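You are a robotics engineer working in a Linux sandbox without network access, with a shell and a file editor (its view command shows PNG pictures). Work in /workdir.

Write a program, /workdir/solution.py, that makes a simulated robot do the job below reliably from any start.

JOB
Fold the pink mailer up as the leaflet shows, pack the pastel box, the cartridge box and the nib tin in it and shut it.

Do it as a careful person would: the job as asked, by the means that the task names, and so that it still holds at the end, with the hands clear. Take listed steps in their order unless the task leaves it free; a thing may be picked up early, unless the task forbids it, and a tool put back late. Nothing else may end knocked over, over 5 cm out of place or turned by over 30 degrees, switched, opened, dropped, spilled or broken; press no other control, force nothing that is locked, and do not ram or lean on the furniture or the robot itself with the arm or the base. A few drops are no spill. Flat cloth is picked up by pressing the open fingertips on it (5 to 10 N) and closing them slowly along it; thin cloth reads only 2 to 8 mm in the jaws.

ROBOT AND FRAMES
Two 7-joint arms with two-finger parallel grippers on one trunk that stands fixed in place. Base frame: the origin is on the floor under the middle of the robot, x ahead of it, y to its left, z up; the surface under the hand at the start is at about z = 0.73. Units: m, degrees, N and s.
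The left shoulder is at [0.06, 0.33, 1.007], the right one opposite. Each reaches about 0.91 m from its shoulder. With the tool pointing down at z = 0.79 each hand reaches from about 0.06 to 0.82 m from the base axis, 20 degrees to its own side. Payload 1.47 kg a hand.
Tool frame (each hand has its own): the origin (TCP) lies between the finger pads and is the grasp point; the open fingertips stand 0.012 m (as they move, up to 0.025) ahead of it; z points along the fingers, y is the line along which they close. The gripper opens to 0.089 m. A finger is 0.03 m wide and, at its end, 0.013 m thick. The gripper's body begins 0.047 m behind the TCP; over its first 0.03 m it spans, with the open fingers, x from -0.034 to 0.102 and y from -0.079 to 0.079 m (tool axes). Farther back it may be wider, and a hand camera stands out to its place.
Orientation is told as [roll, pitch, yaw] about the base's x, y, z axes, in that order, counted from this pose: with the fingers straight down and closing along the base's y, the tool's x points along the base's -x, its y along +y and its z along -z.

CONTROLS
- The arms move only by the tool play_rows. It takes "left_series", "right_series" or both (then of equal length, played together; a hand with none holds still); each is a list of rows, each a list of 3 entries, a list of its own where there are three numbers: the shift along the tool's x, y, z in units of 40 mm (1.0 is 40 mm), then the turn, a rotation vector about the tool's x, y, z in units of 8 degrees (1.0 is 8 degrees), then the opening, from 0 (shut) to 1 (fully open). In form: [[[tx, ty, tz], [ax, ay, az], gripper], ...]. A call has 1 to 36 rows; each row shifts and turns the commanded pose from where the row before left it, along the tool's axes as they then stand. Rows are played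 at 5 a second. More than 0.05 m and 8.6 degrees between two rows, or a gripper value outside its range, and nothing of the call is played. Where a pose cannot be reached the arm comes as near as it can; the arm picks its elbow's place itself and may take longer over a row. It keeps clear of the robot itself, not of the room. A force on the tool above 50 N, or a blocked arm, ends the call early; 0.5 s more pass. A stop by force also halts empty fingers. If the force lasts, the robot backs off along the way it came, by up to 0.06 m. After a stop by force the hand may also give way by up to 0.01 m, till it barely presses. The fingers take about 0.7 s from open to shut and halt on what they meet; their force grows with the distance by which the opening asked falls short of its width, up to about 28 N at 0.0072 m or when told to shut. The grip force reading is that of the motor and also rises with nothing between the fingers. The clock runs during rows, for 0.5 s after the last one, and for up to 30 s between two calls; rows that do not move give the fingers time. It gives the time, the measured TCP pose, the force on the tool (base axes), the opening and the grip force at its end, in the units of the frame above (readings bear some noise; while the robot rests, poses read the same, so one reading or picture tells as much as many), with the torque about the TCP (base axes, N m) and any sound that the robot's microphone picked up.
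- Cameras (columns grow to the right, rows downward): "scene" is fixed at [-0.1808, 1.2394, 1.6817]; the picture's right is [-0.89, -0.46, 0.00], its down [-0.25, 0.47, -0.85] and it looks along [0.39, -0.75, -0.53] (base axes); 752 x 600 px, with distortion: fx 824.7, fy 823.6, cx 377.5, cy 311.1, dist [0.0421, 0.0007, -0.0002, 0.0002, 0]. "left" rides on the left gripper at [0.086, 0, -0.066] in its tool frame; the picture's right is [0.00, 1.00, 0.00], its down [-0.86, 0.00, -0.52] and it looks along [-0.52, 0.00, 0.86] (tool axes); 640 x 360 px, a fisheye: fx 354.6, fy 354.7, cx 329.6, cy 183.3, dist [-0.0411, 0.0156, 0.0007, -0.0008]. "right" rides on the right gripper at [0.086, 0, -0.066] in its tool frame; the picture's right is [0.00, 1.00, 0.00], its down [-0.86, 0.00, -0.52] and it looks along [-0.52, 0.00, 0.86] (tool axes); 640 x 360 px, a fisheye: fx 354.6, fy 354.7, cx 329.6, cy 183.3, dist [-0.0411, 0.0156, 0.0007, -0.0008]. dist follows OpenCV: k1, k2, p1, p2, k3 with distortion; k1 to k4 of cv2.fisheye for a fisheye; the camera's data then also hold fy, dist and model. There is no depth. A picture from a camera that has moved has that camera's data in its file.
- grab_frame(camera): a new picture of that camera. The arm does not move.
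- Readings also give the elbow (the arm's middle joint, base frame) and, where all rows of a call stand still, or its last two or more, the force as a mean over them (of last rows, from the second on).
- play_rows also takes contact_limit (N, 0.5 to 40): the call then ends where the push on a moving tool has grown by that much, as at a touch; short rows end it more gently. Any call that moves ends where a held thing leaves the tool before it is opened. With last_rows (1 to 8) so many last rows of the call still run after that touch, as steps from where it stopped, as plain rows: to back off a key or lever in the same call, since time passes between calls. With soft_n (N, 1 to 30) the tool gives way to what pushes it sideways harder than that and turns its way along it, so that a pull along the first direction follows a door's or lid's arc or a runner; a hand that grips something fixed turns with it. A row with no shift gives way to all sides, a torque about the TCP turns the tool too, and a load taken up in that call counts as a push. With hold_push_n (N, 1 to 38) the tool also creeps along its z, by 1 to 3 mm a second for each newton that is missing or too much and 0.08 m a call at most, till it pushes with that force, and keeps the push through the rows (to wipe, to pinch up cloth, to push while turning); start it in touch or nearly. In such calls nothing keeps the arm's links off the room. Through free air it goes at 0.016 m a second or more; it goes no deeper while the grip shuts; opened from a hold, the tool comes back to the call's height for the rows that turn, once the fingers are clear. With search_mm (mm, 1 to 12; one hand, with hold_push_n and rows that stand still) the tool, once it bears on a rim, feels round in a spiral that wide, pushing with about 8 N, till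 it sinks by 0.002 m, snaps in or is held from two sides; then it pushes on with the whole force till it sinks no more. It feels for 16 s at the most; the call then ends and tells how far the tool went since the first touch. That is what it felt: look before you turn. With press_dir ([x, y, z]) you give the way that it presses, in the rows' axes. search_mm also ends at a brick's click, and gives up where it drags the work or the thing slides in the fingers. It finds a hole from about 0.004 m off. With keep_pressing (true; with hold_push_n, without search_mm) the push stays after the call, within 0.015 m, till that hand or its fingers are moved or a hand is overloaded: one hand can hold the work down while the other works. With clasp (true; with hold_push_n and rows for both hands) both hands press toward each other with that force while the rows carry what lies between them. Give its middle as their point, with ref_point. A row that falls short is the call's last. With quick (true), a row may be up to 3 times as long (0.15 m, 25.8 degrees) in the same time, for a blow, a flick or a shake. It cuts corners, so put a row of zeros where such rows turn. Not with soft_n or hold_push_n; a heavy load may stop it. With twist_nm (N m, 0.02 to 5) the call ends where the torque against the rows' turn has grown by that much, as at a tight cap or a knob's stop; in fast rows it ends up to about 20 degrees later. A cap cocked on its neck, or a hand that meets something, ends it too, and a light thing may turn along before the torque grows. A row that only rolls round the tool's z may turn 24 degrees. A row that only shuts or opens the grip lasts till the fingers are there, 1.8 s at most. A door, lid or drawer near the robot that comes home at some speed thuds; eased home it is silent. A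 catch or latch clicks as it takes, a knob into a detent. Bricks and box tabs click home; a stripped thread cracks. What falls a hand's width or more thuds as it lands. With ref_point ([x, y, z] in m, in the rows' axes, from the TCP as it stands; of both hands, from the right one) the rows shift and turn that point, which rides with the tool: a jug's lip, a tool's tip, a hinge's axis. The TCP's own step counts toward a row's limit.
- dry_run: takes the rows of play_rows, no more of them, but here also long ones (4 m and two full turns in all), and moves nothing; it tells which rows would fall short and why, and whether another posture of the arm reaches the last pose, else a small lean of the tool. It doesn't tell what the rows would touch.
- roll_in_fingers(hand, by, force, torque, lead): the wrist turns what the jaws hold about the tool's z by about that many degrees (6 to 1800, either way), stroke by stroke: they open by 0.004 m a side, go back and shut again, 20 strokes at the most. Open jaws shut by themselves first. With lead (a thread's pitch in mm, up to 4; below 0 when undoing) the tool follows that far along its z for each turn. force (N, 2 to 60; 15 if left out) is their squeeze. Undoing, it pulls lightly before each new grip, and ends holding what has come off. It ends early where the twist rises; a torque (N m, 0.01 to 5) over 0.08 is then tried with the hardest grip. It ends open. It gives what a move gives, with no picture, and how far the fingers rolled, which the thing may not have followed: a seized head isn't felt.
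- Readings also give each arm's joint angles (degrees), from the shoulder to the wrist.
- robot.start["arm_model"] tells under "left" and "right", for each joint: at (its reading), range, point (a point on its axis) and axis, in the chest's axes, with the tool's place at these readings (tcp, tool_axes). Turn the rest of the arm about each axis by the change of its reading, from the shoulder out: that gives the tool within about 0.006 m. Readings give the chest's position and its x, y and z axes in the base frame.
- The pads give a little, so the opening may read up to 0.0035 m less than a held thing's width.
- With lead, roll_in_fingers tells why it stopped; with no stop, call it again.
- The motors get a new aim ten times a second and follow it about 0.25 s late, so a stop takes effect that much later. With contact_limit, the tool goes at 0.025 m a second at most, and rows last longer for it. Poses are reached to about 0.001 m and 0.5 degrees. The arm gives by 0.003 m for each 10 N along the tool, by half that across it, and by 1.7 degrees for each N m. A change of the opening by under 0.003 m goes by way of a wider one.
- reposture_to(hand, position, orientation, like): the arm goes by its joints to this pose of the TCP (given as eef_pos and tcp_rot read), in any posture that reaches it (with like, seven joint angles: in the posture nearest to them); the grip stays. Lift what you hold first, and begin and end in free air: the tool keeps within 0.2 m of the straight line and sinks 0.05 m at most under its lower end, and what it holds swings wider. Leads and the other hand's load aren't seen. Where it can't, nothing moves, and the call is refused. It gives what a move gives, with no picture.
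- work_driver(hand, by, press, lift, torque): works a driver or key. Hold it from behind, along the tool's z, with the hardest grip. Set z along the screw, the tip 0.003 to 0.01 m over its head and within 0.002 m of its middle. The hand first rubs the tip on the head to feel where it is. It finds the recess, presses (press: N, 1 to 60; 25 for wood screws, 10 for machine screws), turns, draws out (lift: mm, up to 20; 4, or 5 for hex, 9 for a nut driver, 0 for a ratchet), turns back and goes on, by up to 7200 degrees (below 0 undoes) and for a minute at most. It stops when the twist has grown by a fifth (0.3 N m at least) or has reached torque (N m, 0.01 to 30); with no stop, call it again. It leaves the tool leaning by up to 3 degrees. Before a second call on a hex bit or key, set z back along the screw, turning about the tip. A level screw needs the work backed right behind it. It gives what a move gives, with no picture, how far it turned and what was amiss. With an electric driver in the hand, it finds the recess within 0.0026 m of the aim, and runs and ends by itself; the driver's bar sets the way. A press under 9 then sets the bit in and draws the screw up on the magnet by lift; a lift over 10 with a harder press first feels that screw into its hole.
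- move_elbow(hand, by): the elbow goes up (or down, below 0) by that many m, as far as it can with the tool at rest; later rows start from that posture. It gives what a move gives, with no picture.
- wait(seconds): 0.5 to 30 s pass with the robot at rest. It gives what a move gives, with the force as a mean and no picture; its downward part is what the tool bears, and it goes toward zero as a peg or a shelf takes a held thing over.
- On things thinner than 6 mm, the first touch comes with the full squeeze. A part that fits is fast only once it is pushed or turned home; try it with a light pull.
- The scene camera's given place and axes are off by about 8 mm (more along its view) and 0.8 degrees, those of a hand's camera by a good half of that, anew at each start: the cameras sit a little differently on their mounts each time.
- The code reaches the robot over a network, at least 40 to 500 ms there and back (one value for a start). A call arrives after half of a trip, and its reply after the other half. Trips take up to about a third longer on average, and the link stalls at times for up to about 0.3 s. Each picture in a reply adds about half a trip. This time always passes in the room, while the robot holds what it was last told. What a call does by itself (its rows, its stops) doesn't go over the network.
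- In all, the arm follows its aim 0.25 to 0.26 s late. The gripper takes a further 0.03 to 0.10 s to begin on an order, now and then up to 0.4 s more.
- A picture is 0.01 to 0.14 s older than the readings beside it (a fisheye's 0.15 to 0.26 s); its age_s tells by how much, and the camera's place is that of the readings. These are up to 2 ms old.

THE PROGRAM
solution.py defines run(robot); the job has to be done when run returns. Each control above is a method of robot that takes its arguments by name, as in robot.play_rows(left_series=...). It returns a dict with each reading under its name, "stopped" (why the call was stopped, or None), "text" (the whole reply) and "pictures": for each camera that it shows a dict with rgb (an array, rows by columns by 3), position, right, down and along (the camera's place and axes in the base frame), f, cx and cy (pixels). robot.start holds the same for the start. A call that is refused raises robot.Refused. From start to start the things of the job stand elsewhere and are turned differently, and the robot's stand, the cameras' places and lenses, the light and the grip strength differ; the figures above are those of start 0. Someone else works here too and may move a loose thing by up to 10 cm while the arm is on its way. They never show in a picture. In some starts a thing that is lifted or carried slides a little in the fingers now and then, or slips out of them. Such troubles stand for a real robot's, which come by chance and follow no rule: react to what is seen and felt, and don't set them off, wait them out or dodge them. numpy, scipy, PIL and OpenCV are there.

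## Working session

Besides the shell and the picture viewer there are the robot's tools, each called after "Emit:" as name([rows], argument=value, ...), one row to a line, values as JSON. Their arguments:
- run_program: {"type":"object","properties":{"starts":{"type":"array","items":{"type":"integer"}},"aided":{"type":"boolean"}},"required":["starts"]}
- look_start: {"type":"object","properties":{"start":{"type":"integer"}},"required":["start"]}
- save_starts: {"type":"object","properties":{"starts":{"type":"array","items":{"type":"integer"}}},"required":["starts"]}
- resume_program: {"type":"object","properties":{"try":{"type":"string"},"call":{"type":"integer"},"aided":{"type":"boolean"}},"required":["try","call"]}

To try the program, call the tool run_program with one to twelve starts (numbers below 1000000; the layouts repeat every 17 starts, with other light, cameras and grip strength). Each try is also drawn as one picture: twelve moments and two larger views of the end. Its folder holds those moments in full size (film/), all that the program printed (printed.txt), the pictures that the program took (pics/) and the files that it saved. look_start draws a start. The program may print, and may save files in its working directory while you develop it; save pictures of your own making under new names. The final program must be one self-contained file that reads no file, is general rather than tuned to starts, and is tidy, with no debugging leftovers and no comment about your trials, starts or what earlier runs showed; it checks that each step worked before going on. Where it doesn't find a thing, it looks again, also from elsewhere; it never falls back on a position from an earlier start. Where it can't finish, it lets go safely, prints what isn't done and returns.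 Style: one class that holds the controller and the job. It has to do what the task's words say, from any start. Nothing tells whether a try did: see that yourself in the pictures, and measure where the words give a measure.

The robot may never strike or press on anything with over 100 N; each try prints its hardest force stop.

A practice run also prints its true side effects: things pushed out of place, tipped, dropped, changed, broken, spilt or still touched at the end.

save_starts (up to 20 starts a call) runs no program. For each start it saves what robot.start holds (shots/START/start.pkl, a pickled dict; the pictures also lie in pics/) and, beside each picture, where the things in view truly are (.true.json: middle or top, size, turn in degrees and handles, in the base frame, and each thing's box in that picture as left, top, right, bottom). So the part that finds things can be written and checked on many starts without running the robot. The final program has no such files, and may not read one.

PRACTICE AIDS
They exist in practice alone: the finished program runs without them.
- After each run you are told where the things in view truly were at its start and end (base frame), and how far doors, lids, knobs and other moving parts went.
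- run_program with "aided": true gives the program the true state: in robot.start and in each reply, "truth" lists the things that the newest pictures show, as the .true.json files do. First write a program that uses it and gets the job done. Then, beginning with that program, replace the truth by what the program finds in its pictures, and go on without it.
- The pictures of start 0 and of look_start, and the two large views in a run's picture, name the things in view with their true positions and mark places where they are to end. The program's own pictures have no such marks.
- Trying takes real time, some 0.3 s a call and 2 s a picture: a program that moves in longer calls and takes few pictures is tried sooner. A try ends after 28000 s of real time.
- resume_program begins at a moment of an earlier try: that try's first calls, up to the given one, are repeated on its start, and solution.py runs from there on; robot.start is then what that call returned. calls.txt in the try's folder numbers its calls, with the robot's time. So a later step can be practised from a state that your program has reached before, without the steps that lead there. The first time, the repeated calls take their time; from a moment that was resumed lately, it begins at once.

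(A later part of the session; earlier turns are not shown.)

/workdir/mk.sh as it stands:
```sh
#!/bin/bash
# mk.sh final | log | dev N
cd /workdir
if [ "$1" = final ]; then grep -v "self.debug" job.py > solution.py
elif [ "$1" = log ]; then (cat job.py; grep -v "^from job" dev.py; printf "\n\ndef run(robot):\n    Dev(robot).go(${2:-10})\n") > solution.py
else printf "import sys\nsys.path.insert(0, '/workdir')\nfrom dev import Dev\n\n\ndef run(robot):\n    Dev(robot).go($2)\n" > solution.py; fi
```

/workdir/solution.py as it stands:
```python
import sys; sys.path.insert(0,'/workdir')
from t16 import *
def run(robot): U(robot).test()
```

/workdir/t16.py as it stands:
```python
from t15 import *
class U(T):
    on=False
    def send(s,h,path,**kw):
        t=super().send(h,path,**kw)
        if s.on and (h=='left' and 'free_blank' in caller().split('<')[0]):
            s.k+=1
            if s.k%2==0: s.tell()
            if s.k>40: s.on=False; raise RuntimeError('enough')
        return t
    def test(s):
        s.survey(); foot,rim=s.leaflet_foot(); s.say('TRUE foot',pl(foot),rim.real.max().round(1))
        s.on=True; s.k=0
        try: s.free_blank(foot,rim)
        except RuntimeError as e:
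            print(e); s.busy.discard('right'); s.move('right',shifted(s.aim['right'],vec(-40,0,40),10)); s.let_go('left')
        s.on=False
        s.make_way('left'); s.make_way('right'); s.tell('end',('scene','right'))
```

```bash
cd /workdir; grep "^TRUE\|^!" runs/141_start16/log.txt | cut -c1-230
```

```text
TRUE foot [714.  -96.7   0. ] 21.1
TRUE  t=86 [ 577.7 -236.5   50. ] (741-109j) [0.73, 0.735] ([0.821, -0.183], -89.0) overlap 20.1 L [ 463.6 -107.6  738.8] [11.5 -0.5 27.1] R [729.6 -96.4 764.3] [-3.6 -0.6  1.4]
TRUE  t=100 [ 573.8 -237.2   49.5] (738-111j) [0.73, 0.735] ([0.818, -0.182], -90.0) overlap 19.0 L [ 455.8 -105.7  738.9] [14.9  0.9 30.2] R [728.5 -95.6 764.3] [-5.7 -0.1  2.2]
TRUE  t=112 [ 570.1 -239.1   48.8] (736-115j) [0.73, 0.735] ([0.816, -0.182], -91.0) overlap 17.7 L [ 445.2 -104.1  738.7] [14.4  2.1 33.9] R [728.  -95.3 764.3] [-7.1 -1.7  3.8]
TRUE  t=125 [ 566.9 -240.9   48.3] (734-118j) [0.73, 0.735] ([0.813, -0.184], -93.0) overlap 16.3 L [ 434.8 -103.3  738.8] [16.9  0.7 32.1] R [727.5 -94.8 764.3] [-5.6  1.6  1.4]
TRUE  t=135 [ 565.4 -242.1   48.3] (732-120j) [0.73, 0.735] ([0.811, -0.186], -94.0) overlap 15.7 L [ 422.7 -102.   738.9] [16.6 -0.7 31.5] R [727.6 -94.9 764.3] [-5.9  1.4  2.5]
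TRUE  t=146 [ 564.1 -243.6   48.1] (731-122j) [0.73, 0.735] ([0.81, -0.186], -95.0) overlap 15.0 L [ 410.  -101.1  738.8] [16.9 -0.7 32.4] R [727.8 -95.  764.4] [-5.4  1.   2.7]
TRUE  t=158 [ 564.3 -244.4   48.2] (731-122j) [0.73, 0.735] ([0.81, -0.187], -95.0) overlap 14.9 L [397.  -99.6 738.5] [14.4  3.4 35.2] R [728.2 -95.2 764.4] [-6.4 -1.6  3.3]
!  58 left free_blank:866 stopped in row 6 (left hand): the held thing left the tool; the commanded pose is now the measured one
TRUE  t=168 [ 570.8 -250.7   48.1] (738-129j) [0.73, 0.735] ([0.817, -0.19], -94.0) overlap 16.0 L [ 463.4 -107.8  738.6] [ 0.6  1.6 10.8] R [730.1 -95.  763.1] [ 0.  -0.1  0.4]
TRUE  t=187 [ 572.1 -252.6   48.1] (739-131j) [0.73, 0.735] ([0.819, -0.187], -94.0) overlap 15.6 L [ 463.4 -108.2  738.7] [ 9.5  1.5 25.5] R [729.9 -94.9 763.4] [-0.2  0.7  0.9]
TRUE  t=199 [ 567.8 -253.7   48.1] (735-132j) [0.73, 0.735] ([0.814, -0.183], -94.0) overlap 16.7 L [ 454.7 -107.7  738.6] [12.9 -0.5 27.9] R [729.4 -94.6 764. ] [-3.3 -0.5  2.2]
TRUE  t=213 [ 566.1 -254.6   48.1] (733-133j) [0.73, 0.735] ([0.813, -0.18], -94.0) overlap 16.2 L [ 442.8 -106.5  738.7] [11.8  0.7 28. ] R [728.9 -94.1 764.3] [-6.2 -2.   3.3]
TRUE  t=227 [ 565.3 -255.9   48.3] (732-133j) [0.73, 0.735] ([0.813, -0.179], -94.0) overlap 15.2 L [ 433.4 -105.7  738.9] [16.1  0.3 29.8] R [728.5 -94.4 764.5] [-3.2  1.3  3.7]
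TRUE  t=241 [ 565.1 -256.6   48.8] (731-133j) [0.73, 0.735] ([0.812, -0.178], -94.0) overlap 14.9 L [ 421.5 -104.8  738.9] [14.   2.7 34.7] R [728.5 -94.3 764.6] [-6.8 -1.7  2.8]
TRUE  t=251 [ 565.2 -257.2   49. ] (731-133j) [0.73, 0.735] ([0.812, -0.178], -94.0) overlap 14.5 L [ 409.4 -103.6  738.8] [13.6  3.5 36.5] R [728.4 -94.3 764.7] [-6.4 -2.   3.5]
TRUE  t=265 [ 566.2 -257.9   49.3] (731-132j) [0.73, 0.735] ([0.813, -0.176], -94.0) overlap 14.0 L [ 397.7 -102.4  738.8] [16.1 -1.3 30.6] R [728.5 -94.3 764.7] [-3.9  0.9  2.3]
!  97 left free_blank:866 stopped in row 6 (left hand): the held thing left the tool; the commanded pose is now the measured one
TRUE  t=274 [ 574.1 -264.3   49.3] (739-139j) [0.73, 0.735] ([0.82, -0.179], -93.0) overlap 15.7 L [ 463.9 -107.8  738.3] [-1.6  2.4 13.8] R [730.6 -95.4 763.4] [0.3 0.1 1. ]
TRUE  t=293 [ 573.9 -266.4   49. ] (739-142j) [0.73, 0.735] ([0.82, -0.176], -93.0) overlap 16.5 L [ 463.7 -109.   738.7] [11.3 -0.7 26.3] R [730.6 -95.4 763.3] [ 0.6 -0.4  0.7]
TRUE  t=306 [ 569.  -266.7   48.9] (735-143j) [0.73, 0.736] ([0.816, -0.174], -93.0) overlap 16.1 L [ 455.  -107.5  738.8] [13.   1.6 30.5] R [729.9 -95.4 764.5] [-4.2 -0.4  2.8]
TRUE  t=316 [ 568.5 -266.8   49.3] (733-142j) [0.73, 0.735] ([0.815, -0.17], -93.0) overlap 15.8 L [ 443.4 -105.8  738.8] [12.8  2.6 29.8] R [729.5 -95.  764.8] [-5.  -1.2  3. ]
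TRUE  t=328 [ 569.7 -266.7   50. ] (733-139j) [0.73, 0.735] ([0.816, -0.167], -93.0) overlap 14.5 L [ 433.7 -105.2  738.8] [15.9 -1.  28.7] R [729.5 -95.  764.8] [-4.2  1.3  3.1]
!  123 left let_go:1010 stopped in row 10 (left hand): the held thing left the tool; the commanded pose is now the measured one
TRUE end t=356 [ 577. -285.   51.] (738-155j) [0.73, 0.735] None overlap None L [ 400.   430.  1009.9] [0.4 0.5 0.3] R [ 400.2 -430.4 1010. ] [ 0.6 -0.9  0. ]
```

```bash
cd /workdir && cp job.py job_v11.py && cp job_v10.py job.py && ./mk.sh log && python3 -c "import ast;ast.parse(open('solution.py').read())" && nproc
```

```text
2
```

Emit:
run_program(starts=[206,208,210,212,213,215,218])

```text
start 206: the program ran to its end; ended at 409 s after 157 calls; force stops 0; side effects: none; picture: runs/142_start206/film.png
truly, at the start (base frame, m): pink mailer middle [0.591, -0.082, 0.731], turned 137.0 degrees; pastel box middle [0.474, 0.207, 0.739], turned 110.0 degrees; pink mailer inside top [0.588, -0.085, 0.733], turned 137.0 degrees; cartridge box middle [0.796, 0.192, 0.738], turned 98.0 degrees; nib tin middle [0.591, 0.153, 0.738], turned 88.0 degrees; pink mailer right lid wing middle [0.416, -0.126, 0.731], turned to 0.0 degrees (shut 90.0, open 0.0); pink mailer right back ear middle [0.462, -0.064, 0.731], turned to 0.0 degrees (shut 90.0, open 0.0); pink mailer lid middle [0.487, -0.192, 0.731], turned to -0.0 degrees (shut 90.0, open 0.0); pink mailer back wall middle [0.538, -0.138, 0.731], turned to -0.0 degrees (shut 90.0, open 0.0); pink mailer tuck flap middle [0.438, -0.244, 0.731], turned to -0.0 degrees (shut 90.0, open 0.0); pink mailer right outer wall middle [0.506, -0.002, 0.731], turned to -0.0 degrees (shut 90.0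, open 0.0); pink mailer right wall top middle [0.484, 0.019, 0.731], turned to -0.0 degrees (shut 90.0, open 0.0); yellow art marker cap middle [0.479, 0.285, 0.74], turned 102.0 degrees; pink mailer right inner wall middle [0.462, 0.039, 0.731], turned to -0.0 degrees (shut 90.0, open 0.0); blue art marker cap middle [0.457, 0.336, 0.74], turned 102.0 degrees; pink mailer left lid wing middle [0.557, -0.259, 0.731], turned to 0.0 degrees (shut 90.0, open 0.0)
truly, at the end (base frame, m): pink mailer middle [0.443, -0.055, 0.732], turned -90.0 degrees; pastel box middle [0.683, 0.375, 0.739], turned -90.0 degrees; pink mailer inside top [0.447, -0.055, 0.733], turned -90.0 degrees; cartridge box middle [0.728, 0.215, 0.738], turned 89.0 degrees; nib tin middle [0.669, 0.286, 0.738], turned 90.0 degrees; pink mailer left inner wall middle [0.441, 0.122, 0.732], turned to -0.0 degrees (shut 90.0, open 0.0); pink mailer left wall top middle [0.442, 0.092, 0.732], turned to 0.0 degrees (shut 90.0, open 0.0); yellow art marker cap middle [0.479, 0.285, 0.74], turned 102.0 degrees; pink mailer left outer wall middle [0.442, 0.061, 0.732], turned to -0.0 degrees (shut 90.0, open 0.0); pink mailer left front ear middle [0.387, 0.05, 0.757], turned to -12.0 degrees (shut 90.0, open 0.0); pink mailer left back ear middle [0.517, 0.052, 0.732], turned to 0.0 degrees (shut 90.0, open 0.0); teal art marker cap middle [0.57, 0.289, 0.74], turned 82.0 degrees; blue art marker cap middle [0.457, 0.336, 0.74], turned 102.0 degrees; pink mailer left lid wing middle [0.594, 0.043, 0.732], turned to 0.3 degrees (shut 90.0, open 0.0); orange art marker cap middle [0.586, 0.341, 0.74], turned 89.0 degrees; red art marker cap middle [0.467, 0.397, 0.74], turned 87.0 degrees
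truly, parts that move: pink mailer right lid wing turns from 90 (shut) to 0 (open) degrees: 0 at the start, -0.2 to 0.6 on the way, 0.5 at the end; pink mailer right back ear turns from 90 (shut) to 0 (open) degrees: 0 at the start, 0 to 155.4 on the way, 148.7 at the end; pink mailer lid turns from 90 (shut) to 0 (open) degrees: -0 at the start, -0.1 to 0.3 on the way, 0 at the end; pink mailer back wall turns from 90 (shut) to 0 (open) degrees: -0 at the start, -0 to 0.3 on the way, 0 at the end; pink mailer tuck flap turns from 90 (shut) to 0 (open) degrees: -0 at the start, -0 to -0 on the way, -0 at the end; pink mailer right outer wall turns from 90 (shut) to 0 (open) degrees: -0 at the start, -0 to 0.4 on the way, 0 at the end; pink mailer right wall top turns from 90 (shut) to 0 (open) degrees: -0 at the start, -0 to -0 on the way, -0 at the end; pink mailer right inner wall turns from 90 (shut) to 0 (open) degrees: -0 at the start, -0 to -0 on the way, -0 at the end
FAILED the back wall RuntimeError('the back wall would not stay up')

start 208: the program ran to its end; ended at 867 s after 355 calls; force stops 0; side effects: none; picture: runs/142_start208/film.png
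truly, at the start (base frame, m): pink mailer middle [0.539, -0.137, 0.731], turned -76.0 degrees; pastel box middle [0.48, 0.156, 0.739], turned 63.0 degrees; pink mailer inside top [0.543, -0.136, 0.733], turned -76.0 degrees; cartridge box middle [0.624, 0.083, 0.738], turned -16.0 degrees; nib tin middle [0.734, 0.051, 0.738], turned -31.0 degrees; pink mailer right outer wall middle [0.566, -0.25, 0.731], turned to -0.0 degrees (shut 90.0, open 0.0); pink mailer right front ear middle [0.491, -0.258, 0.731], turned to -0.0 degrees (shut 90.0, open 0.0); pink mailer right wall top middle [0.574, -0.28, 0.731], turned to -0.0 degrees (shut 90.0, open 0.0); pink mailer right inner wall middle [0.581, -0.309, 0.731], turned to -0.0 degrees (shut 90.0, open 0.0); pink mailer front wall middle [0.465, -0.156, 0.731], turned to 0.0 degrees (shut 90.0, open 0.0); pink mailer right back ear middle [0.637, -0.223, 0.731], turned to 0.0 degrees (shut 90.0, open 0.0); yellow art marker cap middle [0.478, 0.236, 0.74], turned 102.0 degrees; pink mailer back wall middle [0.613, -0.119, 0.731], turned to -0.0 degrees (shut 90.0, open 0.0); pink mailer left inner wall middle [0.497, 0.034, 0.731], turned to -0.0 degrees (shut 90.0, open 0.0); pink mailer left wall top middle [0.504, 0.005, 0.731], turned to -0.0 degrees (shut 90.0, open 0.0); album spacer middle [0.539, -0.414, 0.747], turned -82.0 degrees
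truly, at the end (base frame, m): pink mailer middle [0.48, -0.036, 0.731], turned -88.0 degrees; pastel box middle [0.476, -0.039, 0.742], turned -178.0 degrees; pink mailer inside top [0.484, -0.036, 0.733], turned -88.0 degrees; cartridge box middle [0.474, -0.085, 0.741], turned 2.0 degrees; nib tin middle [0.468, 0.008, 0.741], turned 2.0 degrees; pink mailer lid middle [0.481, -0.036, 0.784], turned to 92.0 degrees (shut 90.0, open 0.0); pink mailer left wall top middle [0.476, 0.049, 0.787], turned to 75.6 degrees (shut 90.0, open 0.0); pink mailer front wall middle [0.43, -0.038, 0.759], turned to 88.6 degrees (shut 90.0, open 0.0); pink mailer tuck flap middle [0.434, -0.038, 0.758], turned to 87.4 degrees (shut 90.0, open 0.0); pink mailer left lid wing middle [0.478, 0.04, 0.764], turned to 93.7 degrees (shut 90.0, open 0.0); pink mailer left front ear middle [0.448, 0.048, 0.758], turned to 89.4 degrees (shut 90.0, open 0.0); pink mailer left inner wall middle [0.477, 0.046, 0.761], turned to 103.4 degrees (shut 90.0, open 0.0); pink mailer left outer wall middle [0.476, 0.053, 0.759], turned to 89.7 degrees (shut 90.0, open 0.0); pink mailer right wall top middle [0.484, -0.121, 0.787], turned to 78.8 degrees (shut 90.0, open 0.0); pink mailer back wall middle [0.529, -0.034, 0.759], turned to 90.8 degrees (shut 90.0, open 0.0); pink mailer right lid wing middle [0.485, -0.111, 0.764], turned to 94.0 degrees (shut 90.0, open 0.0)
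truly, parts that move: pink mailer right outer wall turns from 90 (shut) to 0 (open) degrees: -0 at the start, -0 to 90.6 on the way, 89.6 at the end; pink mailer right front ear turns from 90 (shut) to 0 (open) degrees: -0 at the start, -28 to 171.6 on the way, 89.4 at the end; pink mailer right wall top turns from 90 (shut) to 0 (open) degrees: -0 at the start, -0 to 81.4 on the way, 78.8 at the end; pink mailer right inner wall turns from 90 (shut) to 0 (open) degrees: -0 at the start, -0 to 123.7 on the way, 100.3 at the end; pink mailer front wall turns from 90 (shut) to 0 (open) degrees: 0 at the start, -0.1 to 146.9 on the way, 88.6 at the end; pink mailer right back ear turns from 90 (shut) to 0 (open) degrees: 0 at the start, -38.9 to 147.3 on the way, 89.4 at the end; pink mailer back wall turns from 90 (shut) to 0 (open) degrees: -0 at the start, -0 to 90.8 on the way, 90.8 at the end; pink mailer left inner wall turns from 90 (shut) to 0 (open) degrees: -0 at the start, -0 to 123 on the way, 103.4 at the end
DONE 10

start 210: the program ran to its end; ended at 885 s after 369 calls; force stops 0; side effects: none; picture: runs/142_start210/film.png
truly, at the start (base frame, m): pink mailer middle [0.61, -0.076, 0.731], turned 153.0 degrees; pastel box middle [0.48, 0.108, 0.739], turned -24.0 degrees; pink mailer inside top [0.609, -0.079, 0.733], turned 153.0 degrees; cartridge box middle [0.742, 0.166, 0.738], turned -146.0 degrees; nib tin middle [0.595, 0.11, 0.738], turned 103.0 degrees; pink mailer right lid wing middle [0.455, -0.166, 0.731], turned to 0.0 degrees (shut 90.0, open 0.0); pink mailer right back ear middle [0.482, -0.094, 0.731], turned to 0.0 degrees (shut 90.0, open 0.0); yellow art marker cap middle [0.429, 0.235, 0.74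], turned 102.0 degrees; teal art marker cap middle [0.52, 0.239, 0.74], turned 82.0 degrees; pink mailer lid middle [0.541, -0.21, 0.731], turned to -0.0 degrees (shut 90.0, open 0.0); pink mailer right outer wall middle [0.507, -0.023, 0.731], turned to -0.0 degrees (shut 90.0, open 0.0); pink mailer right wall top middle [0.48, -0.008, 0.731], turned to -0.0 degrees (shut 90.0, open 0.0); blue art marker cap middle [0.407, 0.286, 0.74], turned 102.0 degrees; pink mailer back wall middle [0.575, -0.144, 0.731], turned to -0.0 degrees (shut 90.0, open 0.0); pink mailer right inner wall middle [0.453, 0.005, 0.731], turned to -0.0 degrees (shut 90.0, open 0.0); pink mailer tuck flap middle [0.508, -0.274, 0.731], turned to -0.0 degrees (shut 90.0, open 0.0)
truly, at the end (base frame, m): pink mailer middle [0.497, -0.023, 0.731], turned -89.0 degrees; pastel box middle [0.496, -0.023, 0.742], turned 1.0 degrees; pink mailer inside top [0.501, -0.023, 0.733], turned -89.0 degrees; cartridge box middle [0.492, -0.069, 0.741], turned -179.0 degrees; nib tin middle [0.484, 0.022, 0.741], turned 0.0 degrees; pink mailer lid middle [0.497, -0.023, 0.784], turned to 91.4 degrees (shut 90.0, open 0.0); pink mailer left wall top middle [0.494, 0.062, 0.787], turned to 80.5 degrees (shut 90.0, open 0.0); pink mailer front wall middle [0.447, -0.024, 0.759], turned to 89.1 degrees (shut 90.0, open 0.0); pink mailer tuck flap middle [0.45, -0.024, 0.758], turned to 88.1 degrees (shut 90.0, open 0.0); pink mailer left lid wing middle [0.496, 0.053, 0.764], turned to 93.8 degrees (shut 90.0, open 0.0); pink mailer left front ear middle [0.466, 0.061, 0.758], turned to 89.4 degrees (shut 90.0, open 0.0); pink mailer left inner wall middle [0.495, 0.059, 0.761], turned to 98.6 degrees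 (shut 90.0, open 0.0); pink mailer left outer wall middle [0.494, 0.066, 0.759], turned to 89.6 degrees (shut 90.0, open 0.0); pink mailer right wall top middle [0.499, -0.108, 0.787], turned to 82.5 degrees (shut 90.0, open 0.0); pink mailer back wall middle [0.545, -0.022, 0.759], turned to 91.4 degrees (shut 90.0, open 0.0); pink mailer right lid wing middle [0.5, -0.099, 0.764], turned to 93.6 degrees (shut 90.0, open 0.0)
truly, parts that move: pink mailer right lid wing turns from 90 (shut) to 0 (open) degrees: 0 at the start, 0 to 172 on the way, 93.6 at the end; pink mailer right back ear turns from 90 (shut) to 0 (open) degrees: 0 at the start, -39.9 to 148.1 on the way, 89.4 at the end; pink mailer lid turns from 90 (shut) to 0 (open) degrees: -0 at the start, -6.9 to 91.4 on the way, 91.4 at the end; pink mailer right outer wall turns from 90 (shut) to 0 (open) degrees: -0 at the start, -0 to 90.6 on the way, 89.5 at the end; pink mailer right wall top turns from 90 (shut) to 0 (open) degrees: -0 at the start, -0.1 to 85.1 on the way, 82.5 at the end; pink mailer back wall turns from 90 (shut) to 0 (open) degrees: -0 at the start, -0.2 to 92.9 on the way, 91.4 at the end; pink mailer right inner wall turns from 90 (shut) to 0 (open) degrees: -0 at the start, -0 to 124.6 on the way, 96.7 at the end; pink mailer tuck flap turns from 90 (shut) to 0 (open) degrees: -0 at the start, -0 to 110.7 on the way, 88.1 at the end
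DONE 10

start 212: the program ran to its end; ended at 902 s after 383 calls; force stops 0; side effects: none; picture: runs/142_start212/film.png
truly, at the start (base frame, m): pink mailer middle [0.353, -0.044, 0.731], turned -135.0 degrees; pastel box middle [0.279, 0.113, 0.739], turned 153.0 degrees; pink mailer inside top [0.356, -0.047, 0.733], turned -135.0 degrees; cartridge box middle [0.433, 0.189, 0.738], turned 19.0 degrees; nib tin middle [0.573, 0.104, 0.738], turned 36.0 degrees; pink mailer lid middle [0.46, -0.151, 0.731], turned to -0.0 degrees (shut 90.0, open 0.0); pink mailer back wall middle [0.407, -0.098, 0.731], turned to -0.0 degrees (shut 90.0, open 0.0); pink mailer left lid wing middle [0.529, -0.083, 0.731], turned to 0.0 degrees (shut 90.0, open 0.0); pink mailer tuck flap middle [0.51, -0.201, 0.731], turned to -0.0 degrees (shut 90.0, open 0.0); pink mailer right lid wing middle [0.392, -0.22, 0.731], turned to 0.0 degrees (shut 90.0, open 0.0); pink mailer left back ear middle [0.481, -0.022, 0.731], turned to 0.0 degrees (shut 90.0, open 0.0); pink mailer right back ear middle [0.331, -0.172, 0.731], turned to 0.0 degrees (shut 90.0, open 0.0); teal art marker cap middle [0.42, 0.339, 0.74], turned 82.0 degrees; yellow art marker cap middle [0.329, 0.335, 0.74], turned 102.0 degrees; pink mailer left outer wall middle [0.435, 0.038, 0.731], turned to -0.0 degrees (shut 90.0, open 0.0); orange art marker cap middle [0.436, 0.391, 0.74], turned 89.0 degrees
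truly, at the end (base frame, m): pink mailer middle [0.488, -0.022, 0.731], turned -88.0 degrees; pastel box middle [0.486, -0.026, 0.742], turned -179.0 degrees; pink mailer inside top [0.492, -0.022, 0.733], turned -88.0 degrees; cartridge box middle [0.482, -0.073, 0.741], turned 1.0 degrees; nib tin middle [0.476, 0.019, 0.741], turned -179.0 degrees; pink mailer lid middle [0.488, -0.022, 0.784], turned to 91.4 degrees (shut 90.0, open 0.0); pink mailer left wall top middle [0.485, 0.063, 0.787], turned to 84.0 degrees (shut 90.0, open 0.0); pink mailer front wall middle [0.438, -0.023, 0.759], turned to 89.1 degrees (shut 90.0, open 0.0); pink mailer tuck flap middle [0.442, -0.023, 0.758], turned to 88.1 degrees (shut 90.0, open 0.0); pink mailer left lid wing middle [0.487, 0.054, 0.764], turned to 93.5 degrees (shut 90.0, open 0.0); pink mailer left front ear middle [0.457, 0.062, 0.758], turned to 89.4 degrees (shut 90.0, open 0.0); pink mailer left inner wall middle [0.486, 0.059, 0.761], turned to 95.3 degrees (shut 90.0, open 0.0); pink mailer left outer wall middle [0.485, 0.066, 0.759], turned to 89.5 degrees (shut 90.0, open 0.0); pink mailer right wall top middle [0.49, -0.107, 0.787], turned to 78.6 degrees (shut 90.0, open 0.0); pink mailer back wall middle [0.536, -0.021, 0.759], turned to 91.3 degrees (shut 90.0, open 0.0); pink mailer right lid wing middle [0.491, -0.098, 0.764], turned to 93.6 degrees (shut 90.0, open 0.0)
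truly, parts that move: pink mailer lid turns from 90 (shut) to 0 (open) degrees: -0 at the start, -5.1 to 91.5 on the way, 91.4 at the end; pink mailer back wall turns from 90 (shut) to 0 (open) degrees: -0 at the start, -0 to 92.8 on the way, 91.3 at the end; pink mailer left lid wing turns from 90 (shut) to 0 (open) degrees: 0 at the start, 0 to 172 on the way, 93.5 at the end; pink mailer tuck flap turns from 90 (shut) to 0 (open) degrees: -0 at the start, -0 to 111.8 on the way, 88.1 at the end; pink mailer right lid wing turns from 90 (shut) to 0 (open) degrees: 0 at the start, 0 to 172 on the way, 93.6 at the end; pink mailer left back ear turns from 90 (shut) to 0 (open) degrees: 0 at the start, -39 to 146.9 on the way, 89.4 at the end; pink mailer right back ear turns from 90 (shut) to 0 (open) degrees: 0 at the start, -39 to 146.1 on the way, 89.4 at the end; pink mailer left outer wall turns from 90 (shut) to 0 (open) degrees: -0 at the start, -11.4 to 90.6 on the way, 89.5 at the end
DONE 10

start 213: the program ran to its end; ended at 1106 s after 409 calls; force stops 0; side effects: none; picture: runs/142_start213/film.png
truly, at the start (base frame, m): pink mailer middle [0.509, -0.264, 0.731], turned -62.0 degrees; pastel box middle [0.487, 0.055, 0.739], turned -98.0 degrees; pink mailer inside top [0.513, -0.262, 0.733], turned -62.0 degrees; cartridge box middle [0.724, 0.031, 0.738], turned -136.0 degrees; nib tin middle [0.567, 0.03, 0.738], turned -178.0 degrees; yellow art marker cap middle [0.428, 0.136, 0.74], turned 102.0 degrees; teal art marker cap middle [0.52, 0.139, 0.74], turned 82.0 degrees; blue art marker cap middle [0.407, 0.186, 0.74], turned 102.0 degrees; orange art marker cap middle [0.536, 0.191, 0.74], turned 89.0 degrees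; red art marker cap middle [0.417, 0.247, 0.74], turned 87.0 degrees; purple art marker cap middle [0.53, 0.242, 0.74], turned 98.0 degrees; pink art marker cap middle [0.406, 0.292, 0.74], turned 103.0 degrees; pink mailer left inner wall middle [0.426, -0.108, 0.731], turned to -0.0 degrees (shut 90.0, open 0.0); green art marker cap middle [0.529, 0.296, 0.74], turned 80.0 degrees; pink mailer left wall top middle [0.44, -0.135, 0.731], turned to -0.0 degrees (shut 90.0, open 0.0); pink mailer front wall middle [0.442, -0.3, 0.731], turned to 0.0 degrees (shut 90.0, open 0.0)
truly, at the end (base frame, m): pink mailer middle [0.515, -0.13, 0.731], turned -91.0 degrees; pastel box middle [0.51, -0.133, 0.742], turned 179.0 degrees; pink mailer inside top [0.519, -0.13, 0.733], turned -91.0 degrees; cartridge box middle [0.507, -0.179, 0.741], turned 179.0 degrees; nib tin middle [0.506, -0.086, 0.741], turned -1.0 degrees; pink mailer tuck flap middle [0.468, -0.129, 0.85], turned to 6.9 degrees (shut 90.0, open 0.0); pink mailer lid middle [0.529, -0.13, 0.813], turned to 60.6 degrees (shut 90.0, open 0.0); pink mailer left lid wing middle [0.518, -0.055, 0.797], turned to 94.6 degrees (shut 90.0, open 0.0); pink mailer left wall top middle [0.516, -0.045, 0.787], turned to 74.1 degrees (shut 90.0, open 0.0); pink mailer right lid wing middle [0.516, -0.206, 0.797], turned to 94.4 degrees (shut 90.0, open 0.0); pink mailer front wall middle [0.466, -0.129, 0.759], turned to 91.4 degrees (shut 90.0, open 0.0); pink mailer right wall top middle [0.513, -0.215, 0.787], turned to 80.1 degrees (shut 90.0, open 0.0); pink mailer left front ear middle [0.489, -0.045, 0.757], turned to 89.4 degrees (shut 90.0, open 0.0); pink mailer left outer wall middle [0.516, -0.042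, 0.759], turned to 89.7 degrees (shut 90.0, open 0.0); pink mailer right front ear middle [0.486, -0.215, 0.757], turned to 89.4 degrees (shut 90.0, open 0.0); pink mailer right inner wall middle [0.513, -0.212, 0.761], turned to 99.1 degrees (shut 90.0, open 0.0)
truly, parts that move: pink mailer left inner wall turns from 90 (shut) to 0 (open) degrees: -0 at the start, -0 to 122.2 on the way, 104.9 at the end; pink mailer left wall top turns from 90 (shut) to 0 (open) degrees: -0 at the start, -0.3 to 80.1 on the way, 74.1 at the end; pink mailer front wall turns from 90 (shut) to 0 (open) degrees: 0 at the start, -0.1 to 146.7 on the way, 91.4 at the end; pink mailer right front ear turns from 90 (shut) to 0 (open) degrees: -0 at the start, -27.9 to 171.2 on the way, 89.4 at the end; pink mailer left front ear turns from 90 (shut) to 0 (open) degrees: -0 at the start, -27.9 to 170.3 on the way, 89.4 at the end; pink mailer right outer wall turns from 90 (shut) to 0 (open) degrees: -0 at the start, -0 to 90.5 on the way, 89.6 at the end; pink mailer left outer wall turns from 90 (shut) to 0 (open) degrees: -0 at the start, -8.1 to 90.5 on the way, 89.7 at the end; pink mailer back wall turns from 90 (shut) to 0 (open) degrees: -0 at the start, -0 to 88.2 on the way, 85.4 at the end
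FAILED shutting the lid RuntimeError('the lid would not shut')

start 215: the program ran to its end; ended at 1056 s after 376 calls; force stops 0; side effects: none; picture: runs/142_start215/film.png
truly, at the start (base frame, m): pink mailer middle [0.565, -0.285, 0.731], turned -150.0 degrees; pastel box middle [0.51, 0.045, 0.739], turned -164.0 degrees; pink mailer inside top [0.567, -0.288, 0.733], turned -150.0 degrees; cartridge box middle [0.517, -0.088, 0.738], turned -128.0 degrees; nib tin middle [0.68, 0.137, 0.738], turned 74.0 degrees; pink mailer right wall top middle [0.438, -0.359, 0.731], turned to -0.0 degrees (shut 90.0, open 0.0); pink mailer right inner wall middle [0.412, -0.374, 0.731], turned to -0.0 degrees (shut 90.0, open 0.0); pink mailer right outer wall middle [0.465, -0.343, 0.731], turned to -0.0 degrees (shut 90.0, open 0.0); pink mailer right front ear middle [0.435, -0.274, 0.731], turned to -0.0 degrees (shut 90.0, open 0.0); yellow art marker cap middle [0.478, 0.186, 0.74], turned 102.0 degrees; teal art marker cap middle [0.57, 0.189, 0.74], turned 82.0 degrees; pink mailer right back ear middle [0.511, -0.403, 0.731], turned to 0.0 degrees (shut 90.0, open 0.0); blue art marker cap middle [0.457, 0.236, 0.74], turned 102.0 degrees; orange art marker cap middle [0.586, 0.241, 0.74], turned 89.0 degrees; pink mailer front wall middle [0.526, -0.219, 0.731], turned to 0.0 degrees (shut 90.0, open 0.0); album spacer middle [0.432, -0.545, 0.747], turned -90.0 degrees
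truly, at the end (base frame, m): pink mailer middle [0.484, -0.084, 0.731], turned -87.0 degrees; pastel box middle [0.481, -0.087, 0.742], turned -177.0 degrees; pink mailer inside top [0.488, -0.084, 0.733], turned -87.0 degrees; cartridge box middle [0.477, -0.133, 0.741], turned -177.0 degrees; nib tin middle [0.469, -0.041, 0.741], turned 3.0 degrees; pink mailer lid middle [0.484, -0.084, 0.784], turned to 91.4 degrees (shut 90.0, open 0.0); pink mailer left wall top middle [0.479, 0.001, 0.787], turned to 78.0 degrees (shut 90.0, open 0.0); pink mailer front wall middle [0.435, -0.087, 0.759], turned to 89.1 degrees (shut 90.0, open 0.0); pink mailer tuck flap middle [0.438, -0.087, 0.758], turned to 88.1 degrees (shut 90.0, open 0.0); pink mailer left lid wing middle [0.481, -0.009, 0.764], turned to 94.6 degrees (shut 90.0, open 0.0); pink mailer left inner wall middle [0.479, -0.003, 0.761], turned to 101.1 degrees (shut 90.0, open 0.0); pink mailer left front ear middle [0.451, -0.001, 0.758], turned to 89.4 degrees (shut 90.0, open 0.0); pink mailer left outer wall middle [0.479, 0.004, 0.759], turned to 89.6 degrees (shut 90.0, open 0.0); pink mailer right wall top middle [0.489, -0.169, 0.787], turned to 81.7 degrees (shut 90.0, open 0.0); pink mailer back wall middle [0.532, -0.081, 0.759], turned to 91.3 degrees (shut 90.0, open 0.0); pink mailer right lid wing middle [0.49, -0.159, 0.764], turned to 94.9 degrees (shut 90.0, open 0.0)
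truly, parts that move: pink mailer right wall top turns from 90 (shut) to 0 (open) degrees: -0 at the start, -0 to 84.6 on the way, 81.7 at the end; pink mailer right inner wall turns from 90 (shut) to 0 (open) degrees: -0 at the start, -0 to 123.5 on the way, 97.4 at the end; pink mailer right outer wall turns from 90 (shut) to 0 (open) degrees: -0 at the start, -0 to 90.6 on the way, 89.5 at the end; pink mailer right front ear turns from 90 (shut) to 0 (open) degrees: -0 at the start, -27.9 to 171.2 on the way, 89.4 at the end; pink mailer right back ear turns from 90 (shut) to 0 (open) degrees: 0 at the start, -38.8 to 145.9 on the way, 89.4 at the end; pink mailer front wall turns from 90 (shut) to 0 (open) degrees: 0 at the start, 0 to 146.8 on the way, 89.1 at the end; pink mailer right lid wing turns from 90 (shut) to 0 (open) degrees: 0 at the start, 0 to 172 on the way, 94.9 at the end; pink mailer left front ear turns from 90 (shut) to 0 (open) degrees: -0 at the start, -27.9 to 171.9 on the way, 89.4 at the end
DONE 10

start 218: the program ran to its end; ended at 992 s after 369 calls; force stops 0; side effects: none; picture: runs/142_start218/film.png
truly, at the start (base frame, m): pink mailer middle [0.468, -0.264, 0.731], turned -63.0 degrees; pastel box middle [0.477, 0.057, 0.739], turned -98.0 degrees; pink mailer inside top [0.471, -0.262, 0.733], turned -63.0 degrees; cartridge box middle [0.57, -0.007, 0.738], turned 43.0 degrees; nib tin middle [0.672, -0.023, 0.738], turned -162.0 degrees; pink mailer front wall middle [0.4, -0.298, 0.731], turned to 0.0 degrees (shut 90.0, open 0.0); yellow art marker cap middle [0.428, 0.186, 0.74], turned 102.0 degrees; pink mailer left front ear middle [0.353, -0.203, 0.731], turned to -0.0 degrees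 (shut 90.0, open 0.0); pink mailer left inner wall middle [0.388, -0.106, 0.731], turned to -0.0 degrees (shut 90.0, open 0.0); pink mailer left outer wall middle [0.415, -0.16, 0.731], turned to -0.0 degrees (shut 90.0, open 0.0); pink mailer left wall top middle [0.401, -0.133, 0.731], turned to -0.0 degrees (shut 90.0, open 0.0); blue art marker cap middle [0.407, 0.236, 0.74], turned 102.0 degrees; teal art marker cap middle [0.52, 0.189, 0.74], turned 82.0 degrees; pink mailer right front ear middle [0.449, -0.392, 0.731], turned to -0.0 degrees (shut 90.0, open 0.0); pink mailer back wall middle [0.536, -0.229, 0.731], turned to -0.0 degrees (shut 90.0, open 0.0); pink mailer left back ear middle [0.487, -0.135, 0.731], turned to 0.0 degrees (shut 90.0, open 0.0)
truly, at the end (base frame, m): pink mailer middle [0.487, -0.08, 0.731], turned -90.0 degrees; pastel box middle [0.485, -0.081, 0.742], turned 180.0 degrees; pink mailer inside top [0.491, -0.08, 0.733], turned -90.0 degrees; cartridge box middle [0.477, -0.129, 0.741], turned 0.0 degrees; nib tin middle [0.479, -0.037, 0.741], turned 180.0 degrees; pink mailer lid middle [0.487, -0.08, 0.784], turned to 91.4 degrees (shut 90.0, open 0.0); pink mailer left wall top middle [0.486, 0.005, 0.787], turned to 84.3 degrees (shut 90.0, open 0.0); pink mailer front wall middle [0.437, -0.08, 0.759], turned to 89.1 degrees (shut 90.0, open 0.0); pink mailer tuck flap middle [0.44, -0.08, 0.758], turned to 88.1 degrees (shut 90.0, open 0.0); pink mailer left lid wing middle [0.487, -0.004, 0.764], turned to 94.4 degrees (shut 90.0, open 0.0); pink mailer left front ear middle [0.458, 0.005, 0.758], turned to 89.4 degrees (shut 90.0, open 0.0); pink mailer left inner wall middle [0.486, 0.002, 0.76], turned to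 94.9 degrees (shut 90.0, open 0.0); pink mailer left outer wall middle [0.486, 0.009, 0.759], turned to 89.5 degrees (shut 90.0, open 0.0); pink mailer right wall top middle [0.487, -0.165, 0.787], turned to 84.9 degrees (shut 90.0, open 0.0); pink mailer back wall middle [0.535, -0.08, 0.759], turned to 91.4 degrees (shut 90.0, open 0.0); pink mailer right lid wing middle [0.488, -0.155, 0.764], turned to 94.4 degrees (shut 90.0, open 0.0)
truly, parts that move: pink mailer front wall turns from 90 (shut) to 0 (open) degrees: 0 at the start, -0.1 to 145.6 on the way, 89.1 at the end; pink mailer left front ear turns from 90 (shut) to 0 (open) degrees: -0 at the start, -26.2 to 172 on the way, 89.4 at the end; pink mailer left inner wall turns from 90 (shut) to 0 (open) degrees: -0 at the start, -0 to 124.5 on the way, 94.9 at the end; pink mailer left outer wall turns from 90 (shut) to 0 (open) degrees: -0 at the start, -9.8 to 90.5 on the way, 89.5 at the end; pink mailer left wall top turns from 90 (shut) to 0 (open) degrees: -0 at the start, -0.3 to 87.9 on the way, 84.3 at the end; pink mailer right front ear turns from 90 (shut) to 0 (open) degrees: -0 at the start, -26.2 to 170.6 on the way, 89.4 at the end; pink mailer back wall turns from 90 (shut) to 0 (open) degrees: -0 at the start, -0 to 92.8 on the way, 91.4 at the end; pink mailer left back ear turns from 90 (shut) to 0 (open) degrees: 0 at the start, -34.7 to 147.3 on the way, 89.4 at the end
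DONE 10
```

```bash
cd /workdir; cat lg.sh; sed -n '/MARK after fold_front/,$p' runs/142_start206/log.txt | cut -c1-260
```

```text
#!/bin/bash
# lg.sh RUNDIR [all]
f=$(ls -d /workdir/runs/$1*)
for d in $f; do echo "== $d"; if [ -z "$2" ]; then grep -v "^  " $d/log.txt | grep -v "let_go.*left the tool" | cut -c1-250; else cut -c1-230 $d/log.txt | sed -e 's/ el=[0-9]*//' | awk "/$2/,/${3:-ZZZ}/"; fi; done
MARK after fold_front [] call 127 t 310.0 wall 297
  128 l t=313 fly:402<hold:440 tip=[-85.3  33.6  99. ] err=[ 0.6  0.  -0.7] F=[-0.2  0.1  0.1] gap=11.8 q=[22, 15, -1, 120, 35, 46, 86] el=1276 oF=[ 0.1  0.4 -0.8]
  129 l t=316 hold:441<pin_floor:1004 tip=[-43.1  26.7   9. ] err=[3.  2.6 5.3] F=[1.2 0.2 8.1] gap=11.8 q=[24, 28, 4, 119, 43, 33, 81] el=1242 oF=[-0.3 -0.2  0.7]
  130 l t=317 hold:447<pin_floor:1004 tip=[-42.9  28.5   8.2] err=[ 2.9  4.2 10.5] F=[-0.4  0.7 15.5] gap=12.5 q=[24, 28, 4, 119, 43, 33, 81] el=1242 oF=[-0.4 -0.1  0.1]
  131 l t=319 hold:447<pin_floor:1004 tip=[-42.8  29.1   7.8] err=[ 3.1  4.8 14.3] F=[-2.2 -3.9 26.7] gap=13.5 q=[24, 28, 4, 119, 42, 33, 82] el=1239 oF=[-0.1  0.3 -0.4]
  132 r t=321 fly:402<fold_back:1316 tip=[139.7 -70.7 198.1] err=[-0.3 -0.8  0.9] F=[-0.2 -0.   0. ] gap=88.8 q=[-20, -20, 44, 136, 16, 60, 138] el=1294 oF=[-3.5 -4.5 27. ]
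SEE 133 r fold_back:1316 [473.6 -16.1 -89.2] err None q=0.99/0.2 fw=92/ rfe=-13/ lfe=-14/
  134 r t=324 fly:402<meet_edge:991 tip=[111.6  68.3  21. ] err=[ 1.6 -2.7  0.5] F=[ 0.6  0.6 -0.6] gap=56.2 q=[-17, 34, 40, 116, -29, 40, 40] el=1226 oF=[-2.6 -4.5 27.7]
  135 r t=327 meet_edge:992<pinch_ear:1033 tip=[110.6  70.6   2.4] err=[ 0.3 -0.1  2.9] F=[ 0.1 -1.6  5.3] gap=56.4 q=[-15, 36, 38, 115, -31, 38, 42] el=1221 oF=[-2.3 -3.7 27. ]
  136 r t=329 meet_edge:993<pinch_ear:1033 tip=[101.2  72.1   2. ] err=[1.8 1.3 2.4] F=[ 3.4 -0.   5.4] gap=57.0 q=[-13, 37, 38, 114, -31, 38, 43] el=1212 oF=[-2.4 -3.8 26.6]
  137 r t=330 meet_edge:1000<pinch_ear:1033 tip=[101.1  72.    2.1] err=[3.8 1.2 2. ] F=[4.5 2.4 1.6] gap=57.0 q=[-13, 37, 38, 114, -31, 38, 42] el=1214 oF=[-2.3 -4.3 27.2]
  138 r t=332 meet_edge:1000<pinch_ear:1033 tip=[100.9  72.    1.9] err=[4.9 1.3 2. ] F=[6.1 1.1 3.6] gap=57.0 q=[-13, 37, 37, 114, -31, 38, 43] el=1217 oF=[-2.4 -3.8 27.1]
  139 r t=336 pinch_ear:1034<fold_back:1317 tip=[70.8 81.  45.5] err=[10.1  8.9 23.5] F=[17.7 -0.1 40.8] gap=58.8 q=[0, 59, 37, 66, -17, 89, 33] el=1122 oF=[-1.6 -2.3 25.8]
  140 r t=339 pinch_ear:1037<fold_back:1317 tip=[73.5 72.  31.8] err=[-10.8   1.1  12.3] F=[-9.2 -1.8 18.8] gap=26.7 q=[-2, 60, 39, 68, -18, 88, 33] el=1122 oF=[-1.6 -3.1 26.4]
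!  141 left let_go:1009<fold_back:1321 stopped in row 6 (left hand): the held thing left the tool; the commanded pose is now the measured one
  141 l t=340 let_go:1009<fold_back:1321 tip=[-42.7  27.8   9.9] err=[0. 0. 0.] F=[-0.8  0.1  1.9] gap=11.7 q=[24, 28, 4, 119, 42, 33, 82] el=1241 oF=[-1.9  0.1  2.6]
!  142 left let_go:1009<fold_back:1321 stopped in row 2 (right hand): the held thing left the tool; the commanded pose is now the measured one
  142 l t=341 let_go:1009<fold_back:1321 tip=[-43.1  27.1  11.8] err=[0. 0. 0.] F=[ 0.   0.2 -0.2] gap=11.7 q=[24, 28, 4, 119, 42, 33, 82] el=1242 oF=[-0.  -0.1  0.6]
  143 l t=344 let_go:1009<fold_back:1321 tip=[-84.4  35.1 100.1] err=[-0.  -2.   1.5] F=[ 1.  -1.  -0.6] gap=11.7 q=[22, 15, 0, 120, 35, 45, 86] el=1276 oF=[0.1 0.5 1. ]
  144 l t=346 fly:402<hold:440 tip=[-193.1    0.3  101.3] err=[-0.3  0.4  0.9] F=[-0.5  0.4 -1. ] gap=0.0 q=[27, 2, -11, 136, 18, 40, 92] el=1299 oF=[-0.8  0.2  1.7]
  145 l t=349 hold:441<fold_back:1322 tip=[-172.    -0.     3.1] err=[0.6 1.3 5.5] F=[-1.7 -2.5 10.5] gap=0.0 q=[26, 17, -6, 136, 31, 25, 83] el=1271 oF=[-0.5  0.   0.7]
  146 l t=351 hold:447<fold_back:1322 tip=[-172.     0.1    3.1] err=[ 1.   1.9 11.3] F=[-0.6 -5.7 22.5] gap=0.0 q=[26, 17, -6, 137, 32, 25, 83] el=1271 oF=[0.2 0.6 0.1]
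  147 l t=352 hold:447<fold_back:1322 tip=[-172.     0.     3.1] err=[ 1.2  3.3 13.2] F=[-2.3 -4.3 26.6] gap=0.0 q=[26, 17, -6, 137, 32, 25, 83] el=1271 oF=[-0.2  0.8 -0.6]
  148 r t=360 crank_back:1046<fold_back:1323 tip=[100.1  33.4  22.2] err=[0.3 0.3 1.9] F=[ 0.7 -0.1  0.5] gap=0.1 q=[4, 41, -8, 125, -86, -50, -66] el=1192 oF=[-1.9 -5.1 25. ]
  150 r t=391 crank_back:1046<fold_back:1325 tip=[104.3  50.   24. ] err=[0.7 1.1 0.5] F=[0.  0.4 1.2] gap=0.1 q=[4, 64, -13, 87, -103, -77, 24] el=1085 oF=[-1.5 -5.3 25.3]
  151 r t=395 release_ear:1052<fold_back:1326 tip=[216.4  52.6 236.1] err=[-0.1  1.5 -2.3] F=[-0.7 -0.2  0.7] gap=29.9 q=[-9, 43, -11, 81, -120, -92, 44] el=1186 oF=[-1.6 -4.4 27.6]
  152 r t=400 release_ear:1053<fold_back:1326 tip=[250.3   0.5 230. ] err=[ 0.4  0.5 -0. ] F=[-0.8 -0.5 -1. ] gap=29.9 q=[6, -10, 2, 124, 0, 65, 97] el=1304 oF=[-1.3 -4.8 26. ]
  153 r t=402 fly:402<fold_back:1328 tip=[140.2 -68.4 197.4] err=[0.2 1.5 0.2] F=[-0.5 -0.  -0. ] gap=88.8 q=[10, -14, 16, 136, 4, 58, 147] el=1302 oF=[-0.9 -4.1 25.4]
SEE 154 r fold_back:1328 [442.3 -55.7 -89.3] err None q=0.97/0.2 fw=81/ bw=0/ l=-1/ rfe=-2/ rbe=-6/ lfe=-9/ lbe=-1/
!  Traceback (most recent call last):
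  File "solution.py", line 1569, in go
    _,f,*a=S[s.stage]; f(*a); s.stage+=1; s.mark('after %s %s'%(f.__name__,a))
                       ~^^^^
  File "solution.py", line 1329, in fold_back
    require(self.folds['back wall'] > 70, 'the back wall would not stay up')
    ~~~~~~~^^^^^^^^^^^^^^^^^^^^^^^^^^^^^^^^^^^^^^^^^^^^^^^^^^^^^^^^^^^^^^^^^
  File "solution.py", line 66, in require
    raise RuntimeError(trouble)
RuntimeError: the back wall would not stay up

  156 l t=405 withdraw:1431 tip=[-231.5   32.    99.3] err=[ 0.1  1.  -0.8] F=[ 0.2 -0.1  0.4] gap=14.0 q=[27, 2, -11, 137, 18, 39, 93] el=1298 oF=[ 0.5 -0.8  0.1]
  157 r t=408 withdraw:1431 tip=[101.1 -34.2 298. ] err=[0.2 2.  0.8] F=[-0.4 -0.3 -0.6] gap=88.8 q=[12, -18, 13, 123, 4, 75, 147] el=1301 oF=[-0.5  0.   0.3]
```

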